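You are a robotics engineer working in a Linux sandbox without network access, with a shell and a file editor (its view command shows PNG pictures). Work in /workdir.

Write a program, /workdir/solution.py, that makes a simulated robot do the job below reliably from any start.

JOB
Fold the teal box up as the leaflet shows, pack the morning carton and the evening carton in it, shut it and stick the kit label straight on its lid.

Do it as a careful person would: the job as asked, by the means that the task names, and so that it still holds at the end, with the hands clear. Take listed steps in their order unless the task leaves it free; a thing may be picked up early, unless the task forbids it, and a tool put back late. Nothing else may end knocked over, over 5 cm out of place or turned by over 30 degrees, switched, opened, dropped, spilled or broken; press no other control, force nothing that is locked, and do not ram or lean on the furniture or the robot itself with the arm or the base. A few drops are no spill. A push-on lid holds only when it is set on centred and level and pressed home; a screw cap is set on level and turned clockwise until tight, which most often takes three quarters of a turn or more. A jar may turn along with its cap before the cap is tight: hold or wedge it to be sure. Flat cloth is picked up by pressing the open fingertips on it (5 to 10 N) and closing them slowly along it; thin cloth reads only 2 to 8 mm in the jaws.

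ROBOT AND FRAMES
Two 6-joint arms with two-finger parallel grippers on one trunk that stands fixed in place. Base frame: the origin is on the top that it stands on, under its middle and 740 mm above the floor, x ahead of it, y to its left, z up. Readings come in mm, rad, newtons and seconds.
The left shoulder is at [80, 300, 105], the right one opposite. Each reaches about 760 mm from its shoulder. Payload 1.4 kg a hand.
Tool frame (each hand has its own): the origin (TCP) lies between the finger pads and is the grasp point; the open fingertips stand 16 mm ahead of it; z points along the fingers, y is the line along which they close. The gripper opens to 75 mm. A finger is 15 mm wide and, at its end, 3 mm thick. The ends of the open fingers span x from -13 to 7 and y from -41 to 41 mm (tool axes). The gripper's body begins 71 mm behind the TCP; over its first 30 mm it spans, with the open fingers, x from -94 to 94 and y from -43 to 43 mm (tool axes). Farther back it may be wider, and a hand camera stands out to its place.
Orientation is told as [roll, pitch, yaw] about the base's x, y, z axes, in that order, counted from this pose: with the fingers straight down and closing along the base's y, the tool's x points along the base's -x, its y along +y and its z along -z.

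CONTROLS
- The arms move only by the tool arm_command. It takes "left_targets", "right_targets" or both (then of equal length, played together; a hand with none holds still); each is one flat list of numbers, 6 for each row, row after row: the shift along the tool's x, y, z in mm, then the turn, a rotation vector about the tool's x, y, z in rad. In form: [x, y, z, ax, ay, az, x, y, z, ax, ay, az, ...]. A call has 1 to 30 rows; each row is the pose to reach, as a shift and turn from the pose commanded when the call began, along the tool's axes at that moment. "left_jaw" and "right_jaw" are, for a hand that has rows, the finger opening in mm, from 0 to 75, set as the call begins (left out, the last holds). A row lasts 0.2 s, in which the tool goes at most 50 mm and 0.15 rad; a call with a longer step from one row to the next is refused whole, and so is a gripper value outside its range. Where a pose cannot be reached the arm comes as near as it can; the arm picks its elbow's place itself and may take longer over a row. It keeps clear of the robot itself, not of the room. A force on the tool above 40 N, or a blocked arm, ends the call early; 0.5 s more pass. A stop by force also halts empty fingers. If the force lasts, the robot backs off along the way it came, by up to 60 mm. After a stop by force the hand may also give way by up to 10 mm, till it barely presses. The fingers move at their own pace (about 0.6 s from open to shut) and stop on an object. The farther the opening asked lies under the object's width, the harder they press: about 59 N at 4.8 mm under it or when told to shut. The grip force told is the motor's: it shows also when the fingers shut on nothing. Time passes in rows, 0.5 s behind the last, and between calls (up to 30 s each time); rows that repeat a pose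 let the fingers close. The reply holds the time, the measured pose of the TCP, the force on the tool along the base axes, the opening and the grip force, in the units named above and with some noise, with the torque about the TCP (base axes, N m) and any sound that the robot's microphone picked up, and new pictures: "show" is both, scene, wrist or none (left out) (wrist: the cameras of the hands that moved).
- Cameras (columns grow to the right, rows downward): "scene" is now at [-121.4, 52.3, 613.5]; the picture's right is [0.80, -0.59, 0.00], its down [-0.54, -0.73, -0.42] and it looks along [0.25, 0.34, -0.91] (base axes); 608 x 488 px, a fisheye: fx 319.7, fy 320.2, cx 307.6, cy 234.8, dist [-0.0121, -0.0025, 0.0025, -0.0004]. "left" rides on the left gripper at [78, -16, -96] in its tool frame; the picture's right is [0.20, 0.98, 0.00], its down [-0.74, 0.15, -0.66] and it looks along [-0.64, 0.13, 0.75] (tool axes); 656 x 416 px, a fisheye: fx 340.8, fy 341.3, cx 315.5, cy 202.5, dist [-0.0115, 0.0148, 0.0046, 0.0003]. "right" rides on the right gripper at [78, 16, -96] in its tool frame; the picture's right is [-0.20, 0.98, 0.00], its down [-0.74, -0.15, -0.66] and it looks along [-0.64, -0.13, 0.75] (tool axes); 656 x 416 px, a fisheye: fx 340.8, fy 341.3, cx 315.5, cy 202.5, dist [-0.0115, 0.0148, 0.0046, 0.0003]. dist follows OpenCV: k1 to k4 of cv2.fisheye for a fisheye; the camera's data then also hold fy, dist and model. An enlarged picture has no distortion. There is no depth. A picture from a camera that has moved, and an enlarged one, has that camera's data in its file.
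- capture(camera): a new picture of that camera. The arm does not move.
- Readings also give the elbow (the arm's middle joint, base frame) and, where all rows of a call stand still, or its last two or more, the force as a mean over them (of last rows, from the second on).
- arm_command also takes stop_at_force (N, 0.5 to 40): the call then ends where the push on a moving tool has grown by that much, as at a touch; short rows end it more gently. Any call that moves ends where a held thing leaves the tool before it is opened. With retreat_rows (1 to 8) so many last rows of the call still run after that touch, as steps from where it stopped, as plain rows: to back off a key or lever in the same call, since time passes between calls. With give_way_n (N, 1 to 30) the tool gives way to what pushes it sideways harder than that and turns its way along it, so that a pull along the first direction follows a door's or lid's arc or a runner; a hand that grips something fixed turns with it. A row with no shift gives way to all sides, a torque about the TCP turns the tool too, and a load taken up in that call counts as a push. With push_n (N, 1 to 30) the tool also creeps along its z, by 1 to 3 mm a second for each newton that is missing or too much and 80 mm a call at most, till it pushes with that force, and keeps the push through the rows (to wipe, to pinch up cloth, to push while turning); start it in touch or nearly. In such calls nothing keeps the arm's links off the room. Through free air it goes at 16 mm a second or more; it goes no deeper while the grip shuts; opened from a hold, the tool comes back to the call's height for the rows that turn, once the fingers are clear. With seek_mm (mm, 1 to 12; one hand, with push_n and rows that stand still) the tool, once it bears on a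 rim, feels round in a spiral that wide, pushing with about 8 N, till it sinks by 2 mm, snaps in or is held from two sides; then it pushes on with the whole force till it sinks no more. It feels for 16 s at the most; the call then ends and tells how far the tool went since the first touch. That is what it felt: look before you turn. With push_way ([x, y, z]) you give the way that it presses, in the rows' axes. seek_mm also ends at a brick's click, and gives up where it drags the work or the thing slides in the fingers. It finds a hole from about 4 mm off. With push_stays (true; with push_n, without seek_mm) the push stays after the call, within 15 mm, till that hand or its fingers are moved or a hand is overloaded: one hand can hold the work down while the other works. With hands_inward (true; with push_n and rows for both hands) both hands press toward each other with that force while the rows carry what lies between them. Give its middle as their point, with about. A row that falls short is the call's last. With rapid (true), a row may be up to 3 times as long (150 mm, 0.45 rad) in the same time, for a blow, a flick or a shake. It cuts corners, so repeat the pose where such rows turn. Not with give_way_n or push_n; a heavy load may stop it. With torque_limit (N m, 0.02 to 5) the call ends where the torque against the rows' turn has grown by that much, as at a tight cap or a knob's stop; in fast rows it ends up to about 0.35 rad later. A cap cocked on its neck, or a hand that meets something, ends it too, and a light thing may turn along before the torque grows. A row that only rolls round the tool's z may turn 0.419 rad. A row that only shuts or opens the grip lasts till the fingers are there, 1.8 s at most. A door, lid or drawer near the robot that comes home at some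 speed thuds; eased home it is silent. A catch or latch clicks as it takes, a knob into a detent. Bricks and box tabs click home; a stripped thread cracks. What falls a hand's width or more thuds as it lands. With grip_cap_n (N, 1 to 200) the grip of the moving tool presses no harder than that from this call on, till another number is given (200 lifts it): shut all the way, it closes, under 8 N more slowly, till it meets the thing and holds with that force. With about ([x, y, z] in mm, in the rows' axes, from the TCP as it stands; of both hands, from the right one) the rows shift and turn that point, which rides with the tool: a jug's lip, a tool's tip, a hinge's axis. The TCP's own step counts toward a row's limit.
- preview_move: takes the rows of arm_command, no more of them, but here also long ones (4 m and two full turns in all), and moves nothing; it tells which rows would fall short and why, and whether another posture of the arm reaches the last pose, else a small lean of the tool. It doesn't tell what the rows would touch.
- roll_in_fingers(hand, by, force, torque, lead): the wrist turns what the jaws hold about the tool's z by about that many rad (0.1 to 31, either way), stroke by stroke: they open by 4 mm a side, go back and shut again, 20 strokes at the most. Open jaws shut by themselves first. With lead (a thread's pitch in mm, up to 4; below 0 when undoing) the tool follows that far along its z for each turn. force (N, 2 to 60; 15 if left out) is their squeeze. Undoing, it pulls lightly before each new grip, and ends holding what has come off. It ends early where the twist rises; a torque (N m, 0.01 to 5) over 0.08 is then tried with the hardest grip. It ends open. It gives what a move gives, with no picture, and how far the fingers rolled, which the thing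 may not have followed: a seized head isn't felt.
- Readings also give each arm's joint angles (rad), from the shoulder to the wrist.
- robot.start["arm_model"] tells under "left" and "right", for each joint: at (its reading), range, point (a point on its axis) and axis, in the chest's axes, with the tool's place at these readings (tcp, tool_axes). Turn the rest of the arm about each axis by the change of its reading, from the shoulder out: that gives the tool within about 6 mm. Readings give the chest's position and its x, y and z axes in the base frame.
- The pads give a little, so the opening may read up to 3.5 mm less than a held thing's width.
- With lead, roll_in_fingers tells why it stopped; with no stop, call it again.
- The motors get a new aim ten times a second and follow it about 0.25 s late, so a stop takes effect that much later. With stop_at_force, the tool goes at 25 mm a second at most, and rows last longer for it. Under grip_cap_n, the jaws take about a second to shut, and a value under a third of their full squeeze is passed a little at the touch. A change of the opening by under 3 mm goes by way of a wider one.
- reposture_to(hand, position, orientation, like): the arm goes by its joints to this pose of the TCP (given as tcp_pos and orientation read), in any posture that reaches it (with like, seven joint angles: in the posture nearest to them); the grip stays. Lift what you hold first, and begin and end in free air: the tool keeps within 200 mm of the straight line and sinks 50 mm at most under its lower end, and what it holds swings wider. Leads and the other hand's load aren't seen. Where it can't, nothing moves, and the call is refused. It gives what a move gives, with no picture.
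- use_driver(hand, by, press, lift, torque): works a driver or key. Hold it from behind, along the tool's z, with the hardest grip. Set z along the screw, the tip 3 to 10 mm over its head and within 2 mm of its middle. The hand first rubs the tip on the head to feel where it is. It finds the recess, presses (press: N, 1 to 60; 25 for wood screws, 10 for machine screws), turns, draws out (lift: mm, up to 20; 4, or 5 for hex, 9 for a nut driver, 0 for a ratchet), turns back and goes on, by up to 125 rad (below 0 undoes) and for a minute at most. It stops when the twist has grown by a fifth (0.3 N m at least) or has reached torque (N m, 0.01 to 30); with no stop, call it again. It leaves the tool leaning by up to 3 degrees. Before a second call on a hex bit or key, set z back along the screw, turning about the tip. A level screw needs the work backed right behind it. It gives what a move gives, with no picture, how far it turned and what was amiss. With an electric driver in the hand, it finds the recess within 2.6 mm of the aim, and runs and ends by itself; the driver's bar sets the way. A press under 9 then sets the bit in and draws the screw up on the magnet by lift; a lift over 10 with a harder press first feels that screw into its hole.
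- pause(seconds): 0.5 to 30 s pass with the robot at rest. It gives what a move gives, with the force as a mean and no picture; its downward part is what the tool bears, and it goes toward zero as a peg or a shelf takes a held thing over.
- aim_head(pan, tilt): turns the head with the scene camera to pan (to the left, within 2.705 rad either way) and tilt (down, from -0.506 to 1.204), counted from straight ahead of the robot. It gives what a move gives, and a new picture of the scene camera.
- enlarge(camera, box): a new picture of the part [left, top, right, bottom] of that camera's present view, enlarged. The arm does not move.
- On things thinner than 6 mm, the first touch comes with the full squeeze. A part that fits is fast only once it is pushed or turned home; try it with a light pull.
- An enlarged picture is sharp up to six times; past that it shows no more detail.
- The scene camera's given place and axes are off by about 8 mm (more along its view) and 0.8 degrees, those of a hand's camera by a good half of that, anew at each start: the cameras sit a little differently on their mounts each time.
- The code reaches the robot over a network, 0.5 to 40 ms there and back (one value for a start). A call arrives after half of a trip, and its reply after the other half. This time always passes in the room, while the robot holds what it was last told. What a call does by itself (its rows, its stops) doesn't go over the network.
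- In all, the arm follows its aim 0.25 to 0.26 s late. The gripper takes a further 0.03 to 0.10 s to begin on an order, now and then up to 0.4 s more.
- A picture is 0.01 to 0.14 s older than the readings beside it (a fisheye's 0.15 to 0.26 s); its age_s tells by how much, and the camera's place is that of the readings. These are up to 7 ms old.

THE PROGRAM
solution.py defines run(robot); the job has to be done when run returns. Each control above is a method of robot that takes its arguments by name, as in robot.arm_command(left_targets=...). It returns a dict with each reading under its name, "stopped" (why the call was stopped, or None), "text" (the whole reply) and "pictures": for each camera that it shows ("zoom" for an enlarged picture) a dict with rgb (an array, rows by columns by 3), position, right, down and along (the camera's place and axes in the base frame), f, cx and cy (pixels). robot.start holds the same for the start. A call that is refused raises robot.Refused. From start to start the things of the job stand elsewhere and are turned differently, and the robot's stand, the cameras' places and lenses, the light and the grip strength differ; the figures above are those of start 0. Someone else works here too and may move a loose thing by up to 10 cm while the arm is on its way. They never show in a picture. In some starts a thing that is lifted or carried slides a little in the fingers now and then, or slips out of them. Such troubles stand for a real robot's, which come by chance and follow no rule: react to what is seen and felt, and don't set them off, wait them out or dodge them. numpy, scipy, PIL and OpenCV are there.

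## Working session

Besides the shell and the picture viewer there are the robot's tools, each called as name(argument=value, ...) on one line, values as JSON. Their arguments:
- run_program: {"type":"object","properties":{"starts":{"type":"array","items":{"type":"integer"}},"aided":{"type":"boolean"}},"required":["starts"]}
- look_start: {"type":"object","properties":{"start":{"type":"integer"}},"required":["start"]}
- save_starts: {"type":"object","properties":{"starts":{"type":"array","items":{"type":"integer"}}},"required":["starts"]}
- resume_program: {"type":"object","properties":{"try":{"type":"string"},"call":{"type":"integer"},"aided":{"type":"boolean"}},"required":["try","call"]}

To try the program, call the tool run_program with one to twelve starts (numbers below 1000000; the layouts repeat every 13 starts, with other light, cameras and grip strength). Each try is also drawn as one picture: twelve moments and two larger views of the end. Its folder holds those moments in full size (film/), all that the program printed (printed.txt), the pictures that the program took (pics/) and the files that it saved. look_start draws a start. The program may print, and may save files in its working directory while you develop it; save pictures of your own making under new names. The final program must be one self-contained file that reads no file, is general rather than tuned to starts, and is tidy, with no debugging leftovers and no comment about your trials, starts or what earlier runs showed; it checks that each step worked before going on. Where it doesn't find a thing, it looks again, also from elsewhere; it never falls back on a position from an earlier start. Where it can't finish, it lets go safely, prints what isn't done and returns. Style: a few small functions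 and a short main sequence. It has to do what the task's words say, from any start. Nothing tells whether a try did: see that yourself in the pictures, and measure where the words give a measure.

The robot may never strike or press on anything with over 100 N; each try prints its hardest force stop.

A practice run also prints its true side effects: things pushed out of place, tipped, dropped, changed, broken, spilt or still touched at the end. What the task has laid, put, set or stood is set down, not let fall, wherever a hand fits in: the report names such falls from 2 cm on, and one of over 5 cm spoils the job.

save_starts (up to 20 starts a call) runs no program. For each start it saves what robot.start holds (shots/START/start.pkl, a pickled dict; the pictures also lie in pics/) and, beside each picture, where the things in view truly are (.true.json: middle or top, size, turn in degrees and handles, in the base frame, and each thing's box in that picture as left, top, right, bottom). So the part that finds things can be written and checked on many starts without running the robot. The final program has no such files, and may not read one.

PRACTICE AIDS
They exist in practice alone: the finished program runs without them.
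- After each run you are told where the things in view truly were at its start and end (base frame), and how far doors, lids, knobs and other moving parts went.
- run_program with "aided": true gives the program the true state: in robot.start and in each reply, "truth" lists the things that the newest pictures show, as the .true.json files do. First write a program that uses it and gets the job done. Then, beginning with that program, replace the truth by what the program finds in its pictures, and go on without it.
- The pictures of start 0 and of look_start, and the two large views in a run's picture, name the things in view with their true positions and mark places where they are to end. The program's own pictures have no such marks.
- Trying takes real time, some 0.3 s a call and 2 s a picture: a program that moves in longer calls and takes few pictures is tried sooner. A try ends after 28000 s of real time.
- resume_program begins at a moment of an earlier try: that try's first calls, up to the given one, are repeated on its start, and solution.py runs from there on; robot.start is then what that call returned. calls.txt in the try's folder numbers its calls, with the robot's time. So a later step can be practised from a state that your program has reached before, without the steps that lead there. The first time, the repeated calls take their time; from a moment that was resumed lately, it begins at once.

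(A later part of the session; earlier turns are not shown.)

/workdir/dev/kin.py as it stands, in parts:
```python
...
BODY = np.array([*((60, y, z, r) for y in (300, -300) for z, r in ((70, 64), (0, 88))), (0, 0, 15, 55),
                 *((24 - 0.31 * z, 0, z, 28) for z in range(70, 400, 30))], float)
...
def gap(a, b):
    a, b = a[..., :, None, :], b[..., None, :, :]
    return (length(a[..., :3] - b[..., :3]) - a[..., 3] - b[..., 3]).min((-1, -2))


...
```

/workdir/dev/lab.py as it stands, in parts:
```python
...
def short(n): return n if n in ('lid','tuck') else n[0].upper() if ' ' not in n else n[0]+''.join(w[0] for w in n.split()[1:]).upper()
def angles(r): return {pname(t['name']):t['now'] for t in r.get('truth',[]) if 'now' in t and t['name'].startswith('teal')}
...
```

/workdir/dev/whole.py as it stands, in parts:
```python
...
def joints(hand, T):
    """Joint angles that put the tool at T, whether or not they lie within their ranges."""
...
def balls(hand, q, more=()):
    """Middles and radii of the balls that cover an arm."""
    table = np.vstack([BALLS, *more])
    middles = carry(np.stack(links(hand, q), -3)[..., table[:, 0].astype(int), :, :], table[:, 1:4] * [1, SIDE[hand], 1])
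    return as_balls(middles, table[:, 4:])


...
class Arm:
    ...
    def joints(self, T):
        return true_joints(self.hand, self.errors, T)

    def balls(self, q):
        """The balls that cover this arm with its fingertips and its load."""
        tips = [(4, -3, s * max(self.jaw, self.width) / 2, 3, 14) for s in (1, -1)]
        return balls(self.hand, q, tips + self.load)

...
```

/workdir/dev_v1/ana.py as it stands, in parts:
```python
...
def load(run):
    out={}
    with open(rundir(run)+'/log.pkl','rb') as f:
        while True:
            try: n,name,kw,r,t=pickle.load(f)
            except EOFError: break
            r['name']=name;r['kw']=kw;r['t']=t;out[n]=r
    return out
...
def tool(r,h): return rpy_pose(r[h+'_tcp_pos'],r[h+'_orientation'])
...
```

```bash
cd /workdir/dev; cat g_.py; grep -h -o -i "[^|]\{0,160\}would meet.\{0,200\}" ../runs/076_start{28,29,30,32,34,35}/out.txt | cut -c1-330 | awk '!s[substr($0,1,60)]++' | head -12; sed -n 95,233p kin.py
```

```text
from ana import *
import re
np.set_printoptions(precision=2,suppress=True,linewidth=200)
for s in sys.argv[2:]:
    L=load(sys.argv[1]+'_'+s)
    for n,r in L.items():
        t=[l for l in r.get('text','').split('\n') if 'out of reach' in l or 'would meet' in l]
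        if t:
            h='left' if t[0].startswith('left') else 'right'
            q=joints(h,tool(r,h));b=balls(h,q);o='left' if h=='right' else 'right'
            print(s,n,h,q,tool(r,h)[:3,3].round(),'body',round(body_gap(b)),'lee',round(leeway(q)),'other',round(gap(b,balls(o,joints(o,tool(r,o))))),re.sub(r'(\d+, )+','..',t[0])[50:260])
(0.0 0.0 0.0) w3.0  box[203,-115,2]-131/1 B69 F93 lBE87 lFE83 rBE86 rFE86 <284:right hand out of reach, approached as far as the arm can: row 4 (row 4: the arm would meet the robot's body; >
F(0.0 0.0 0.0) w2.8  box[198,-95,3]-126/1 B70 F93 lBE86 lFE83 rBE86 rFE69 <306:right hand out of reach, approached as far as the arm can: row 5 (row 5: the arm would meet the robot's body; >
.8 207.7) e(0.0 0.0 0.0) F(0.0 0.0 0.0) w54.5  box[245,64,2]-105/0 B85 F84 <396:left hand out of reach, approached as far as the arm can: row 2 (row 2: the arm would meet the robot's body; s>
e(0.0 0.0 0.0) F(0.0 0.0 0.0) w54.5  box[245,64,2]-105/0 B85 F84 lI87 lT92 <407:left hand out of reach, approached as far as the arm can: row 3 (row 3: the arm would meet the robot's body; s>
[419] while letting go: a pose was out of reach   <419:left hand out of reach, approached as far as the arm can: row 2 (row 2: the arm would meet the robot's body; s>
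[420] while letting go: a pose was out of reach   <420:left hand out of reach, approached as far as the arm can: row 2 (row 2: the arm would meet the robot's body; s>
(0.0 0.0 0.0) F(0.0 0.0 0.0) w75.0  box[252,-14,2]-69/0 B91 F83 lI96 lT83 <388:right hand out of reach, approached as far as the arm can: row 3 (row 3: the arm would meet the robot's body; >
3 -70.0 43.6) e(0.0 0.0 0.0) F(0.0 0.0 0.0) w0.1  box[113,-123,2]-102/0  <92:right hand out of reach, approached as far as the arm can: row 16 (row 16: the arm would meet the robot's body>
e(0.0 0.0 0.0) F(0.0 0.0 0.0) w2.6  box[262,-179,3]-110/2 B69 F87 lFE81 <475:right hand out of reach, approached as far as the arm can: row 12 (row 12: the arm would meet the robot's body>
[476] while letting go: a pose was out of reach   <476:right hand out of reach, approached as far as the arm can: row 5 (row 5: the arm would meet the robot's body; >
[477] while letting go: a pose was out of reach   <477:right hand out of reach, approached as far as the arm can: row 2 (row 2: the arm would meet the robot's body; >
[478] while letting go: a pose was out of reach   <478:right hand out of reach, approached as far as the arm can: row 2 (row 2: the arm would meet the robot's body; >
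    """All combinations of the values, one flat array for each range."""
    return [axis.ravel() for axis in np.meshgrid(*ranges)]


def best(options):
    return max(options, key=lambda option: option[0])


# ---- The arms' build ----

SIDE = {"left": 1.0, "right": -1.0}
DOWN = np.diag([-1.0, 1.0, -1.0])
UPPER_ARM, FOREARM, FOREARM_BEND = 264.0, np.hypot(245.0, 60.0), np.arctan2(60.0, 245.0)
WRIST, HAND, CRANK = 74.0, 166.3, 44.0
LOW = np.array([-2.0, -1.536, 0.6, -1.536, 0.035, -2.059])
HIGH = np.array([1.85, 2.059, 3.054, 1.536, 3.107, 2.059])
STIFFNESS = np.array([80.0, 80.0, 80.0, 10.0, 10.0, 10.0])
FRICTION = np.array([0.003, 0.0105, 0.010, 0.005, 0.007, 0.006])
TIP, CORNER = (0.5, 0.0, 16.0), (5.8, 0.0, 16.0)
# Balls that cover the hand, the forearm and the upper arm: link, middle and radius.
BALLS = np.array([(4, -18, 0, -28, 26), (3, 0, 0, 0, 37), (2, 74, 0, 68, 36), (2, 12, 0, 16, 44), (4, 82, -15, -107, 18),
                  (4, -44, 0, -115, 38), *((4, x, y, -74, r) for x, r in ((-77, 24), (-11, 30)) for y in (-25, 25)),
                  *((1, x, 0, 60, 40) for x in (65, 130, 195)), (1, 0, 0, 0, 55),
                  *((0, 0, 0, z, 41) for z in (200, 150, 100, 50)), (0, 0, 0, 0, 50)], float)
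HAND_BALLS, FOREARM_BALLS, UPPER_BALLS = np.s_[..., :10, :], np.s_[..., [2, 3, 10, 11, 12], :], np.s_[..., 14:19, :]
# The same for the arms' feet and for the head's mast: middle and radius.
BODY = np.array([*((60, y, z, r) for y in (300, -300) for z, r in ((70, 64), (0, 88))), (0, 0, 15, 55),
                 *((24 - 0.31 * z, 0, z, 28) for z in range(70, 400, 30))], float)


def links(hand, q):
    """Frames of shoulder, elbow, wrist, hand root and tool at the joint angles q."""
    s, q = SIDE[hand], np.moveaxis(q, -1, 0)
    shoulder = shift(60, 300 * s, 105) @ turn("z", -s * q[0]) @ shift(20) @ turn("y", q[1])
    elbow = shoulder @ shift(z=UPPER_ARM) @ turn("y", q[2] - np.pi / 2)
    wrist = elbow @ shift(245, 0, 60) @ turn("y", q[3])
    root = wrist @ shift(WRIST) @ turn("z", s * (q[4] - np.pi / 2))
    tool = root @ turn("x", -s * q[5]) @ (shift(HAND, 0, -CRANK) @ turn("y", np.pi / 2))
    return shoulder, elbow, wrist, root, tool


def forward(hand, q):
    return links(hand, q)[-1]


def joints(hand, T):
    """Joint angles that put the tool at T, whether or not they lie within their ranges."""
    s = SIDE[hand]
    x, y, z = np.moveaxis(carry(T, [-CRANK, 0, -HAND]) - [60, 300 * s, 105], -1, 0)
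    R = turn("z", -np.arctan2(y, x)) @ T
    swing, pitch = np.arcsin(np.clip(R[..., 1, 2], -1, 1)), np.arctan2(R[..., 0, 2], R[..., 2, 2]) % (2 * np.pi) - np.pi / 2
    out, up = np.hypot(x, y) - 20 - WRIST * np.cos(pitch), z + WRIST * np.sin(pitch)
    bend = np.arccos(np.clip((out**2 + up**2 - UPPER_ARM**2 - FOREARM**2) / (2 * UPPER_ARM * FOREARM), -1, 1))
    lean = np.arctan2(out, up) - np.arctan2(FOREARM * np.sin(bend), UPPER_ARM + FOREARM * np.cos(bend))
    elbow, R = bend + FOREARM_BEND, turn("z", -swing) @ turn("y", -pitch) @ R
    roll = np.arctan2(R[..., 1, 0], -R[..., 2, 0])
    return np.stack([-s * np.arctan2(y, x), lean, elbow, pitch - lean - elbow + np.pi / 2, np.pi / 2 + s * swing, -s * roll], -1)


def levers(hand, q):
    """How the fingertips move with each joint, in metres for a radian."""
    shoulder, elbow, wrist, root, tool = (F[..., :3, :] for F in links(hand, q))
    s, foot = SIDE[hand], shoulder[..., 3] * Z + [60, 300 * SIDE[hand], 0]
    axes = np.stack([-s * unit(foot * Z), shoulder[..., 1], elbow[..., 1], wrist[..., 1], s * root[..., 2], -s * root[..., 0]], -2)
    pivots = np.stack([foot] + [F[..., 3] for F in (shoulder, elbow, wrist, root, root)], -2)
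    return 1e-3 * np.cross(axes, carry(tool, TIP)[..., None, :] - pivots)


def within_ranges(hand, q):
    """Brings joint angles within their ranges; the other joints make up for that at the fingertips as far as they can."""
    tips = carry(forward(hand, q), TIP)
    for _ in range(4):
        q = np.clip(q, LOW + 0.03, HIGH - 0.03)
        free = levers(hand, q) * (np.minimum(q - LOW, HIGH - q) > 0.031)[..., None]
        miss = 1e-3 * (tips - carry(forward(hand, q), TIP))
        q = q + np.einsum("...ji,...j->...i", np.linalg.pinv(free, 0.1), miss).clip(-0.1, 0.1)
    return np.clip(q, LOW + 0.03, HIGH - 0.03)


def give(hand, q, push):
    """How far the soft joints give way when the fingertips exert a force, short of where the arm would count as blocked."""
    arms = levers(hand, q)
    angles = np.einsum("...ij,...j->...i", arms, push) / STIFFNESS
    return angles / np.maximum(length(np.einsum("...ij,...i->...j", arms, angles)) / 0.078, 1)[..., None]


def balls(hand, q, more=()):
    """Middles and radii of the balls that cover an arm."""
    table = np.vstack([BALLS, *more])
    middles = carry(np.stack(links(hand, q), -3)[..., table[:, 0].astype(int), :, :], table[:, 1:4] * [1, SIDE[hand], 1])
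    return as_balls(middles, table[:, 4:])


def as_balls(points, radius=0):
    return np.concatenate([points, 0 * points[..., :1] + radius], -1)


def seen_from(T, spheres):
    return as_balls(carry(inverse(T)[..., None, :, :], spheres[..., :3]), spheres[..., 3:])


def gap(a, b):
    a, b = a[..., :, None, :], b[..., None, :, :]
    return (length(a[..., :3] - b[..., :3]) - a[..., 3] - b[..., 3]).min((-1, -2))


def block_gap(a, middle, half):
    beyond = np.abs(a[..., :3] - middle) - half
    return (length(np.maximum(beyond, 0)) + np.minimum(beyond.max(-1), 0) - a[..., 3]).min(-1)


def plate_gap(a):
    """The least gap between balls and the plates that the arms stand on."""
    return block_gap(np.where([0, 1, 0, 0], np.abs(a), a), (60, 300, 0), (42, 106, 73))


def body_gap(own):
    """The least gap between a hand and its own upper arm or the robot's fixed parts."""
    return np.min([gap(own[HAND_BALLS], own[UPPER_BALLS]), gap(own[HAND_BALLS], BODY), plate_gap(own[HAND_BALLS])], 0)


def post_gap(a, posts):
    """The least gap between balls and upright posts, which are given by x, y, radius, height and taper."""
    a = a[..., None, :]
    aside = length(a[..., :2] - posts[:, :2]) - posts[:, 2] + posts[:, 4] * a[..., 2]
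    return (np.maximum(aside / np.hypot(1, posts[:, 4]), a[..., 2] - posts[:, 3]) - a[..., 3]).min((-1, -2), initial=999)


def leeway(q):
    """The joints' least distance from their limits, reckoned as millimetres of room."""
    return 200 * (np.minimum(q - LOW, HIGH - q).min(-1) - 0.02)


def rpy_pose(p, rpy):
    return frame(Rotation.from_euler("xyz", rpy).as_matrix() @ DOWN, p)


def pose_rpy(T):
    return Rotation.from_matrix(T[:3, :3] @ DOWN).as_euler("xyz")
```

```bash
cd /workdir/dev; cat > g4_.py <<'E'
from ana import *
import re
np.set_printoptions(precision=2,suppress=True,linewidth=200)
for s in sys.argv[2:]:
    L=load(sys.argv[1]+'_'+s);seen=0
    for n,r in L.items():
        t=[l for l in r.get('text','').split('\n') if 'would meet' in l]
        if t and seen<2:
            seen+=1
            h='left' if t[0].startswith('left') else 'right'
            q=joints(h,tool(r,h));b=balls(h,q);o='left' if h=='right' else 'right';ob=balls(o,joints(o,tool(r,o)))
            print(s,n,h,q,'mast',[round(gap(b[i:i+1],BODY[4:])) for i in range(14)],'other',[round(gap(b[i:i+1],ob)) for i in range(14)],t[0][100:300])
E
python3 g4_.py 76 29 30
```

```text
29 396 left [1.45 0.57 1.35 1.1  1.43 1.52] mast [92, 126, 181, 140, 103, 114, 156, 122, 121, 77, 111, 102, 114, 121] other [92, 111, 57, 98, 107, 102, 90, 135, 73, 121, 255, 199, 148, 319] 's body; short by 9.0 mm and 0.0 rad)
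29 407 left [1.47 0.57 1.33 1.11 1.58 1.53] mast [97, 122, 177, 135, 104, 115, 165, 129, 124, 80, 107, 97, 108, 119] other [91, 106, 50, 93, 108, 100, 93, 137, 72, 120, 254, 197, 144, 318] 's body; short by 12.0 mm and 0.0 rad)
30 388 right [ 1.82  0.87  0.87  1.27  1.83 -1.93] mast [141, 104, 172, 104, 206, 114, 100, 147, 125, 166, -6, -2, 47, 23] other [57, 84, 55, 51, 6, 81, 132, 122, 66, 51, 205, 147, 95, 268] t's body; short by 7.0 mm and 0.0 rad)
30 401 right [ 1.82  0.88  0.81  1.31  1.83 -1.91] mast [147, 105, 172, 104, 207, 114, 102, 149, 127, 167, -6, -3, 46, 21] other [56, 83, 54, 47, 7, 79, 131, 119, 65, 48, 206, 147, 93, 267] t's body; short by 9.0 mm and 0.017 rad)
```

```bash
cd /workdir/dev; grep -n "" ../runs/076_start37/out.txt | tail -32 | cut -c1-260
```

```text
261:TROUBLE the left hand is stuck ['shut_lid', 'draw_lid', 'follow']
262:[535] then l:(-3.6 -34.2 87.9) e(0.7 8.3 18.1) F(-0.7 7.0 -7.2) w0.2 r:(83.5 -10.5 65.2) e(-0.9 -1.0 1.4) F(-0.2 0.1 -8.3) w0.1  box[371,111,2]-143/0 F84 lW89 lid69 rW92 tuck84
263:[540] located q0.92 B(360.4 112.8 -143.0) err(0.1 3.9 -0.9) B85/84 lid49/50 lW93/89 rW90/92 
264:[540] >> shut_lid left -88  
265:[541] located q0.92 B(360.3 112.8 -143.0) err(0.1 3.9 -0.9) B85/84 
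266:[544] rim held r:(84.3 -11.8 65.4) e(-0.0 -2.2 1.7) F(-1.6 0.1 -10.0) w0.1  box[372,111,2]-143/0 B84 F84 lW89 lid50 rW92 tuck54
267:[547] follow [90. 60. 70. 16.  2.  1.] [-0.   1.5  1.1] l:(-6.1 -50.1 100.8) e(-1.1 -0.3 -2.9) F(0.6 -1.1 1.5) w0.2  box[372,111,2]-143/0 F84 lW89 lid70 rW92 tuck58
268:[548] follow [90. 65. 70. 16.  2.  1.] [ 0.4  0.3 -0. ] l:(-5.8 -53.3 92.9) e(-0.7 -1.4 -1.7) F(0.1 0.2 -0.3) w0.2  box[372,111,2]-143/0 F84 lW89 lid74 rW92 tuck58
269:[549] follow [90. 71. 70. 16.  2.  1.] [0.2 0.6 0.3] l:(-6.5 -55.5 81.1) e(-1.8 -1.2 -3.0) F(0.2 0.4 -0.6) w0.2  box[372,111,2]-143/0 F84 lW89 lid80 rW92 tuck58
270:[550] follow [90. 77. 70. 16.  2.  1.] [ 1.4 -1.6 -2.1] l:(-6.5 -56.1 74.5) e(-2.0 -1.0 0.8) F(0.5 1.4 -1.3) w0.2  box[372,111,2]-144/0 F84 lW89 lid83 rW92 tuck58
271:[552] eased l:(-5.6 -28.8 148.4) e(-0.6 0.7 -1.5) F(0.4 -1.1 1.7) w0.2  box[372,111,2]-144/0 B84 F84 lW89 lid51 rW92 tuck54
272:[553] follow [89. 45. 79. 29.  1.  0.] [2.4 3.5 0.8] l:(-7.5 -47.0 119.3) e(-2.4 -3.6 -0.6) F(-0.2 1.8 -2.4) w0.2  box[372,111,2]-144/0 F84 lW89 lid56 rW92 tuck64
273:[554] follow [ 90.  47. 107.  29.   3.   0.] [1.9 5.5 2.4] l:(-8.7 -42.0 100.6) e(-6.0 -7.9 -5.2) F(0.4 3.7 -1.8) w0.2  box[372,111,2]-144/0 F84 lW89 lid60 rW92 tuck92
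274:[555] follow [ 90.  57. 110.  29.   3.   0.] [-0.1 -3.4 -2.3] l:(-4.6 -39.2 91.6) e(-3.8 -3.2 -0.3) F(0.8 2.9 -0.2) w0.2  box[376,104,2]-148/0 F84 lW89 lid66 rW92 tuck88
275:[556] follow [ 90.  69. 114.  29.   3.   1.] [ 0.5 -2.8 -2.5] l:(-5.5 -40.9 72.3) e(-4.5 0.0 2.3) F(0.2 4.0 -3.2) w0.2  box[376,104,2]-149/0 F84 lW89 lid76 rW92 tuck91
276:[558] drawn l:(-8.7 -73.6 76.3) e(-3.7 0.7 -0.6) F(0.8 -0.6 0.4) w0.2  box[377,103,2]-149/0 B84 F84 lid76 rW92 tuck90
277:[561] located q0.71 B(365.7 104.4 -149.9) err(0.6 4.0 -1.8) B86/84 lid110/76 tuck70/90 
278:[564] pressed l:(22.2 -36.9 63.7) e(12.2 -4.4 0.7) F(-3.0 0.9 -10.6) w0.2  box[378,86,2]-158/0 F84 lid88 rW105 tuck87
279:[569] located q0.79 B(366.9 88.7 -157.6) err(-0.4 2.8 -0.5) B83/84 lid101/88 
280:=== call 570 t=1434 real=2454 shut_box
281:=== call 571 t=1435 real=2455 stick_label
282:[571] grasp 27 -9 right [-10.5 -30.5 -30. ] 45  
283:[574] hand sees label 90.89 [3. 1. 0.]  
284:[575] scooped r:(402.3 443.6 94.0) e(-0.2 -0.0 0.3) F(-1.8 1.7 -2.7) w50.4  box[378,86,2]-158/0 F84 lW89 lid88 tuck87
285:[579] located q0.80 B(367.0 88.7 -157.6) err(-0.5 2.8 -0.5) B83/84 
286:[581] located q0.76 B(367.0 88.9 -157.5) err(-0.5 2.6 -0.4) B83/84 
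287:[582] label 70.61 [ 0.1  4.  -7. ]  
288:[584] presser 16 (15, 12, -45)  
289:[586] pinned r:(25.9 32.7 72.3) e(-0.9 -2.7 8.8) F(-0.0 -0.1 -1.8) w0.0 l:(-10.1 0.9 62.1) e(-2.1 0.9 -1.4) F(0.3 -0.3 -5.8) w0.2  box[381,87,2]-158/0 B84 F84 lW89 lid99 rW92 tuck80
290:[588] presser 11 (45, -12, 45)  
291:[596] label 90.90 [  3.9   4.9 -10. ]  
292:END
```

```bash
cd /workdir/dev; awk '/=== call/ && /fold_side/ {f=1} f' ../runs/076_start28/out.txt | grep -v located | grep -v follow | sed -E 's/ e\([^)]*\)//g; s/ F\([^)]*\)//g; s/ w[0-9.]+//g' | cut -c1-175 | head -60
```

```text
=== call 203 t=453 real=855 fold_side_left
[203] >> fold_front_ear right -49  
[203] better right 5 [ 215.4 -111.3 -144.7]  
[209] gripped l:(55.0 -53.7 39.2)  box[223,-193,2]-83/0 B75 F91
[211] slid [ 215.4 -111.3 -144.7] l:(59.6 -34.3 41.5)  box[229,-120,2]-142/0 B74 F87
=== call 222 t=504 real=946 fold_side_left
[222] >> fold_back_ear right -196  
[222] better right 12 [ 264.6 -187.8  -87. ]  
[223] slid [ 264.6 -187.8  -87. ] l:(56.7 -63.2 42.0)  box[254,-184,2]-86/0 B73 F90 rFE86
=== call 234 t=540 real=1012 fold_side_left
[234] >> fold_front_ear left 9  
[243] gripped r:(59.8 -52.7 35.0)  box[259,-182,2]-88/0 B69 F90 rBE86 rFE86
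=== call 254 t=588 real=1107 fold_side_left
[254] >> fold_back_ear left 11  
=== call 264 t=616 real=1181 fold_side_left
[264] >> raise_side left -30  
[264] better left -4 [ 186.3 -111.1 -132.5]  
[273] gripped l:(54.8 -52.8 40.6)  box[262,-189,2]-88/0 B68 F90 lBE87 lFE83 rFE86
[275] slid [ 186.3 -111.1 -132.5] l:(58.5 -36.6 42.0)  box[200,-117,2]-130/0 B69 F88 lBE87 lFE83 rFE86
TROUBLE a pose was out of reach ['raise_side', 'take_hold', 'grip_front', 'move']
[284] then l:(458.4 -248.7 210.3) r:(58.4 -49.4 36.7)  box[203,-115,2]-131/1 B69 F93 lBE87 lFE83 rBE86 rFE86 <284:right hand out of reach, approached as far as the arm can: ro
[288] >> raise_side left -34  
[288] better left -5 [ 183.3  -92.  -128.1]  
[295] gripped l:(56.0 -52.3 38.5)  box[206,-123,2]-130/0 B70 F90 lBE87 lFE83 rFE69
[297] slid [ 183.3  -92.  -128.1] l:(57.9 -40.0 40.2)  box[195,-94,2]-126/0 B70 F88 lBE87 lFE83 rFE69
TROUBLE a pose was out of reach ['raise_side', 'take_hold', 'grip_front', 'move']
[306] then l:(461.6 -196.6 211.4) r:(58.9 -48.8 37.6)  box[198,-95,3]-126/1 B70 F93 lBE86 lFE83 rBE86 rFE69 <306:right hand out of reach, approached as far as the arm can: row
[310] >> raise_side left -34  
[310] better left -7 [ 236.   -61.8 -125.3]  
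[317] gripped l:(54.5 -50.5 38.6)  box[203,-107,2]-124/0 B71 F90 lBE86 lFE82 rFE69
[320] slid [ 236.   -61.8 -125.3] l:(54.8 -44.4 40.4)  box[240,-62,2]-124/0 B71 F88 lBE86 lFE82 rFE69
[330] gripped r:(56.0 -52.3 35.4)  box[245,-60,2]-125/0 B71 F91 lBE86 lFE82 rBE86 rFE69
[335] down l:(190.7 -25.1 31.9) r:(55.3 -61.7 36.2)  box[246,-59,2]-126/0 F71 lBE86 lFE82 lI8 lO16 lT9 rBE86 rFE69
[337] up l:(89.4 -25.7 105.8)  box[246,-59,2]-125/0 F90 lI6 lO86 lT6 rBE86 rFE69
=== call 341 t=834 real=1535 fold_side_left
[341] >> close_first_side left -223  
[341] better left 4 [ 257.1 -197.4  -81. ]  
[350] gripped l:(57.7 -51.8 36.1)  box[249,-65,2]-125/0 B70 F90 lBE87 lFE86 lO45 rFE69
[352] slid [ 257.1 -197.4  -81. ] l:(59.1 -46.6 39.3)  box[264,-188,2]-79/0 B70 F90 lBE87 lFE85 lO44 rFE69
[357] landed 1.5 r:(64.2 25.8 55.0)  box[264,-188,2]-79/0 B71 F89 lBE87 lFE84 lO44 rFE69
[358] wedged r:(67.5 9.6 49.6)  box[264,-188,2]-79/0 B86 F89 lBE87 lFE85 lO44 rBE84 rFE64
[368] rolled l:(67.4 -10.9 70.8)  box[265,-188,2]-80/0 lI10 lT70 rBE81 rFE60
TROUBLE the left side catches on the ears ['close_first_side', 'roll_over']
[368] then l:(67.4 -10.9 70.8) r:(67.1 8.8 49.0)  box[265,-188,2]-80/0 lI10 lT70 rBE81 rFE60
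[375] >> close_first_side left -3  
[375] better left 5 [ 268.6 -231.7  -89.2]  
[381] gripped l:(58.2 -53.5 37.4)  box[263,-192,2]-80/0 B76 F91 lBE87 lFE87 lO50 lT40 rFE69
[383] slid [ 268.6 -231.7  -89.2] l:(59.0 -47.0 39.2)  box[275,-224,2]-87/0 B75 F90 lBE87 lFE86 lO50 lT40 rFE69
[388] landed 1.5 r:(64.9 20.6 52.7)  box[275,-224,2]-87/0 F88 lBE87 lFE85 lO50 lT40 rBE83 rFE69
[389] wedged r:(66.8 9.7 49.6)  box[275,-224,2]-87/0 F89 lBE87 lFE85 lO50 lT40 rBE83 rFE65
[399] rolled l:(69.8 -10.7 70.3)  box[275,-224,2]-88/0 lBE93 lI6 lO61 lT102 rBE82 rFE64
TROUBLE the left side catches on the ears ['close_first_side', 'roll_over']
[399] then l:(69.8 -10.7 70.3) r:(66.5 9.0 49.3)  box[275,-224,2]-88/0 lBE93 lI6 lO61 lT102 rBE82 rFE64
[406] >> close_first_side left -6  
[406] better left -1 [ 254.1 -137.3  -76.3]  
[412] gripped l:(56.0 -53.4 39.5)  box[272,-228,2]-89/0 B75 F91 lBE87 lFE87 lO50 lT58 rFE70
[414] slid [ 254.1 -137.3  -76.3] l:(52.4 -44.4 40.6)  box[263,-133,2]-74/0 B75 F89 lBE87 lFE86 lO50 lT58 rBE81 rFE70
[419] landed 1.5 r:(65.5 21.5 53.0)  box[263,-133,2]-74/0 F89 lBE87 lFE85 lO50 lT58 rBE82 rFE70
[420] wedged r:(67.0 9.6 50.4)  box[263,-133,2]-74/0 F89 lBE87 lFE85 lO50 lT58 rBE82 rFE65
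[430] rolled l:(58.2 -10.6 50.3)  box[263,-133,3]-74/1 F89 lBE87 lFE102 lO40 lT50 rBE81 rFE64
```

```bash
cd /workdir/dev; sed -n 1,50p lab.py | cut -c1-330; cat r_.py; python3 r_.py 76_28 76_26 76_37 76_36| cut -c1-200 | head -50
```

```text
"""development helpers"""
import pickle, os, re, glob, time, json, numpy as np
import whole
from whole import *
from rig0 import Rec
np.set_printoptions(precision=1,suppress=True,linewidth=200)
LONG={'front wall':'front','back wall':'back','tuck flap':'tuck','outer wall':'outer','wall top':'top','inner wall':'inner','lid wing':'wing'}
def pname(n):
    n=n.replace('teal box ','')
    for a,b in LONG.items(): n=n.replace(a,b)
    return n
def short(n): return n if n in ('lid','tuck') else n[0].upper() if ' ' not in n else n[0]+''.join(w[0] for w in n.split()[1:]).upper()
def angles(r): return {pname(t['name']):t['now'] for t in r.get('truth',[]) if 'now' in t and t['name'].startswith('teal')}
def thing(r,name='teal box'): return ([t for t in r.get('truth',[]) if t['name']==name]+[None])[0]
def tplace(t): return place(*t['centre'][:2],np.radians(t['yaw']))
def fl(F): return ' '.join(f'{short(k)}{v:.0f}' for k,v in sorted(F.items()) if abs(v)>1.5 and not(abs(v-89.5)<2.2 and k[-3:] in('ear','ter','ner','top')))
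def tline(r):
    b=thing(r)
    return (f"box{[int(v) for v in b['centre']]}{b['yaw']:.0f}/{b['tilt']} ".replace(', ',',') if b else '')+fl(angles(r))
def fmt(v): return '('+' '.join(f'{x:.1f}' for x in v)+')'
NO=lambda:int(re.search(r'start(\d+)',os.getcwd()).group(1))
def truths(no):
    T={t['name']:t for t in json.load(open(f'/workdir/shots/{no%13}/pics/000_scene.true.json'))['things']}
    lab=tplace(T['kit label']) if 'kit label' in T else place(185,-477,-np.pi/2)
    return tplace(T['teal box']),{'label':lab@shift(z=75),**{n:tplace(T[n+' carton'])@shift(z=17) for n in ('morning','evening')}}
class Stop(Exception): pass
class Lab(Rig):
    fake=False;upto='';troubles=0;most=2;limit=9e9
    def __init__(s,robot):
        super().__init__(robot if s.fake else Rec(robot)); s.out=open('out.txt','w');s.stage=0;s.true={};s.gauge=SAME;s.t0=time.time();Lab.one=s
        if s.fake: robot.rig=s
        if robot.start['clock']>0.5:
            d=pickle.load(open(min(glob.glob(f'/workdir/dev/saves/{NO()}_*.pkl'),key=lambda f:abs(float(f.split('_')[-1][:-4])-robot.start['clock'])),'rb'));s.robot.n=d.pop('n')
            for h,a in d.pop('arms').items(): a['load']=a['load'] or [];s.arms[h].__dict__.update(a);s.arms[h].hear(robot.start)
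            s.__dict__.update(d);s.mover=None;s.skipping=True;s.troubles=0
    def skip(s,stage,args):
        name=stage.__name__+''.join('_'+a for a in args if isinstance(a,str))
        if getattr(s,'skipping',0) and name!=s.stage: return True
        s.skipping=False;s.stage=name;s.save(name)
        if s.upto and name.startswith(s.upto): raise Stop
    def failed(s):
        import traceback,sys;e=sys.exc_info()[1];print('TROUBLE',str(e)[:230],[t.name for t in traceback.extract_tb(e.__traceback__)[2:] if t.name not in('perform','fold','check','play','take_up')],file=s.out,flush=True);s.note('then',*s.arms.values());s.troubles+=1
        if s.fake: print('TROUBLE',e)
        if s.troubles>s.most:
            if not s.fake: s.robot.capture(camera='scene');look_at(s,s.card())
            raise Stop
    def note(rig,tag,*arms,point=TIP,box=False):
        o=''
        if rig.fake: rig.robot.report(tag)
        for a in arms:
from ana import *
from lab import tline
np.set_printoptions(precision=0,suppress=True,linewidth=200)
for run in sys.argv[1:]:
    L=load(run)
    for n,r in L.items():
        for h in SIDE:
            if r['kw'].get(h+'_jaw')==46 and L[n-1]['kw'].get(h+'_jaw')==60:
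                s=''
                for m in (n-2,n-1,n):
                    T=inverse(truebox(L[m]))@tool(L[m],h)
                    ang={t['name'].split()[-2]:t for t in L[m]['truth'] if f'{h} ' in t['name'] and ('wall' in t['name'])}
                    s+=f" {T[:3,3]*[-SIDE[h],1,1]} "+' '.join(x for x in tline(L[m]).split() if x[0]==h[0] and x[1] in 'OTI')+' |'
                print(run,n,h[0],len(L[n-1]['kw'][h+'_targets'])//6,round(L[n-1]['clock']-L[n-2]['clock'],1),s)
76_28 368 l 9 2.3  [66. -5. 98.] lI13 lT50 | [72. -3. 80.] lI10 lT67 | [78. -4. 78.] lI10 lT70 |
76_28 399 l 9 2.5  [61. -3. 98.] lI6 lO82 lT69 | [82. -3. 77.] lI7 lO56 lT103 | [82. -5. 77.] lI6 lO61 lT102 |
76_28 430 l 9 2.3  [54. -1. 97.] lT58 | [83. -2. 56.] lO34 lT50 | [67. -1. 60.] lO40 lT50 |
76_26 290 r 9 2.3  [ 55. -16. 104.] rI13 rT47 | [ 70. -16.  68.] rI11 rO86 | [ 69. -15.  68.] rI9 rT92 |
76_26 325 l 9 2.4  [ 56. -13. 100.] lI13 lT47 | [ 71. -13.  65.] lI11 | [ 70. -13.  64.] lI9 lT94 |
76_37 315 l 9 2.3  [ 46. -16. 110.] lI13 lT47 | [ 59. -17.  74.] lI11 lO86 lT92 | [ 58. -18.  72.] lI9 lT96 |
76_37 355 r 9 2.3  [ 55. -15. 103.] rI13 rT48 | [ 70. -15.  67.] rI16 rO85 | [ 67. -15.  66.] rI15 rT92 |
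76_36 266 r 9 2.4  [ 57. -17. 103.] rI13 rT45 | [ 66. -19.  68.] rI11 rO87 | [ 68. -20.  67.] rI10 rT93 |
76_36 301 l 9 2.3  [ 64. -13.  98.] lI13 lT45 | [ 75. -13.  62.] lI11 lO86 | [ 74. -14.  60.] lI10 lT95 |
```

```bash
cd /workdir/dev; cat > t_.py <<'E'
from ana import *
from lab import angles,short
for run,ns in (('76_28',(360,366,367,398,429)),('76_26',(288,289)),('76_37',(313,314)),('76_36',(264,265))):
    L=load(run)
    for n in ns: print(run,n,' '.join(f'{short(k)}{v:.1f}' for k,v in sorted(angles(L[n]).items()) if abs(v)>1.5))
E
python3 t_.py; grep "located" ../runs/076_start28/out.txt | grep -E "^\[(288|310|375|406)\]" | cut -c1-200
```

```text
76_28 360 B85.8 F89.2 lBE86.7 lFE84.7 lO44.4 rBE84.2 rFE63.8
76_28 366 lBE90.1 lFE90.0 lI12.7 lO90.4 lT49.6 rBE83.0 rFE62.4 rO2.0
76_28 367 lBE90.0 lFE90.0 lI10.1 lO90.4 lT67.2 rBE81.2 rFE60.5
76_28 398 lBE86.9 lFE86.1 lI6.7 lO55.6 lT103.3 rBE81.6 rFE63.6
76_28 429 F89.2 lBE86.7 lFE83.1 lO34.5 lT49.9 rBE81.2 rFE63.8
76_26 288 lBE87.1 lFE85.7 rBE90.0 rFE90.0 rI13.0 rO90.4 rT46.7
76_26 289 F89.0 lBE86.9 lFE85.6 rBE89.0 rFE89.1 rI10.8 rO86.4 rT89.0
76_37 313 lFE90.0 lI12.9 lO90.4 lT46.7 rBE85.6 rFE86.5
76_37 314 F89.3 lBE89.2 lFE89.1 lI11.0 lO85.7 lT92.1 rBE85.6 rFE86.6
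76_36 264 lBE88.8 lFE83.7 rBE90.0 rFE90.0 rI12.8 rO90.4 rT45.2
76_36 265 F89.0 lBE88.6 lFE83.6 rBE89.2 rFE89.2 rI11.0 rO87.1 rT88.2
[288] located q0.88 B(209.7 -124.4 -130.7) err(1.0 0.5 0.0) B69/70 F53/53 lO1/0 lT-0/-0 lI1/0 lFE82/83 lBE86/87 rFE90/69 rBE86/86 
[310] located q0.82 B(206.9 -105.7 -124.9) err(1.5 0.3 -0.2) B70/70 F65/53 lO1/0 lT-0/-0 lI2/0 lFE79/83 lBE86/86 rFE95/69 rBE87/86 
[375] located q0.78 B(263.3 -193.4 -81.7) err(1.5 0.1 0.0) B78/78 F57/57 lO66/51 lT6/40 lI6/2 lFE82/83 lBE86/90 rFE95/69 rBE82/82 
[406] located q0.74 B(272.6 -229.2 -89.7) err(1.9 -0.4 -0.0) B78/78 F57/57 lO66/51 lT-0/58 lI-0/2 lFE83/83 lBE46/87 rFE95/70 rBE82/81 
```

```bash
cd /workdir/dev; cat show.py; ls ../runs/076_start28/pics | grep -E "^3(5|6|7)" | grep png; grep -E "^\[3(5[3-9]|6[0-9])\]" ../runs/076_start28/out.txt | cut -c1-220;  grep -E "^\[2(7[6-9]|8[0-9]|90)\]" ../runs/076_start26/out.txt | cut -c1-220
```

```text
"""show.py RUN COLS WIDTH calls... : pictures of these calls from the run's log -> pics/m.png"""
from ana import *
L=load(sys.argv[1]);ims=[]
for a in sys.argv[4:] or [n for n in L if L[n]['name'] in ('enlarge','capture')]:
    n=int(a);im=lp(L[n])['rgb'].copy();w=int(sys.argv[3]);im=cv2.resize(im,(w,im.shape[0]*w//im.shape[1]),interpolation=cv2.INTER_AREA);cv2.putText(im,str(n),(3,14),0,.5,(255,255,0));ims.append(im)
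mont(ims,int(sys.argv[2]),int(sys.argv[3]))
356_zoom.png
357_zoom.png
365_zoom.png
368_zoom.png
372_zoom.png
379_zoom.png
[353] located q0.95 B(262.0 -193.6 -80.8) err(1.7 -0.2 -0.1) B69/70 
[355] located q0.95 B(262.0 -193.8 -80.8) err(1.8 -0.3 -0.1) B69/70 
[357] landed 1.5 r:(64.2 25.8 55.0) e(-3.0 -2.0 0.8) F(0.6 0.2 -3.2) w0.2  box[264,-188,2]-79/0 B71 F89 lBE87 lFE84 lO44 rFE69
[358] wedged r:(67.5 9.6 49.6) e(0.3 5.0 7.2) F(-1.1 0.1 -12.9) w0.2  box[264,-188,2]-79/0 B86 F89 lBE87 lFE85 lO44 rBE84 rFE64
[359] located q0.94 B(262.1 -193.5 -80.9) err(1.6 -0.1 -0.2) B86/86 
[363] located q0.91 B(263.3 -194.6 -81.3) err(2.9 0.9 -0.6) B86/86 
[368] rolled l:(67.4 -10.9 70.8) e(0.2 -2.9 23.5) F(-4.1 2.0 -7.2) w46.2  box[265,-188,2]-80/0 lI10 lT70 rBE81 rFE60
[368] then l:(67.4 -10.9 70.8) e(0.2 -2.9 23.5) F(-4.1 2.0 -7.2) w46.2 r:(67.1 8.8 49.0) e(1.1 4.7 6.7) F(-2.1 0.5 -13.3) w0.2  box[265,-188,2]-80/0 lI10 lT70 rBE81 rFE60
[277] located q0.97 B(276.0 128.1 -109.4) err(-0.2 -1.2 -0.3) B70/70 
[279] landed 1.5 l:(64.5 25.8 55.9) e(-2.6 -1.8 1.8) F(0.4 0.2 -3.4) w0.1  box[278,130,2]-109/0 B71 F89 rBE87 rFE85 rO46
[280] wedged l:(64.6 8.6 51.3) e(-2.6 4.0 8.9) F(1.4 -1.1 -11.7) w0.1  box[278,130,2]-109/0 B88 F89 lFE86 rBE87 rFE85 rO46
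[281] located q0.95 B(276.2 128.6 -109.5) err(-0.7 -1.2 -0.3) B87/88 
[285] located q0.91 B(276.3 128.7 -109.4) err(-0.9 -1.0 -0.2) B88/88 
[290] rolled r:(67.3 -9.5 52.1) e(0.1 -1.5 4.8) F(-1.8 0.5 -1.2) w46.7  box[278,130,2]-109/0 F89 lBE87 lFE86 rI9 rT92
```

```bash
cd /workdir/dev; python3 show.py 76_28 2 520 359 363
```

```text
(no output)
```

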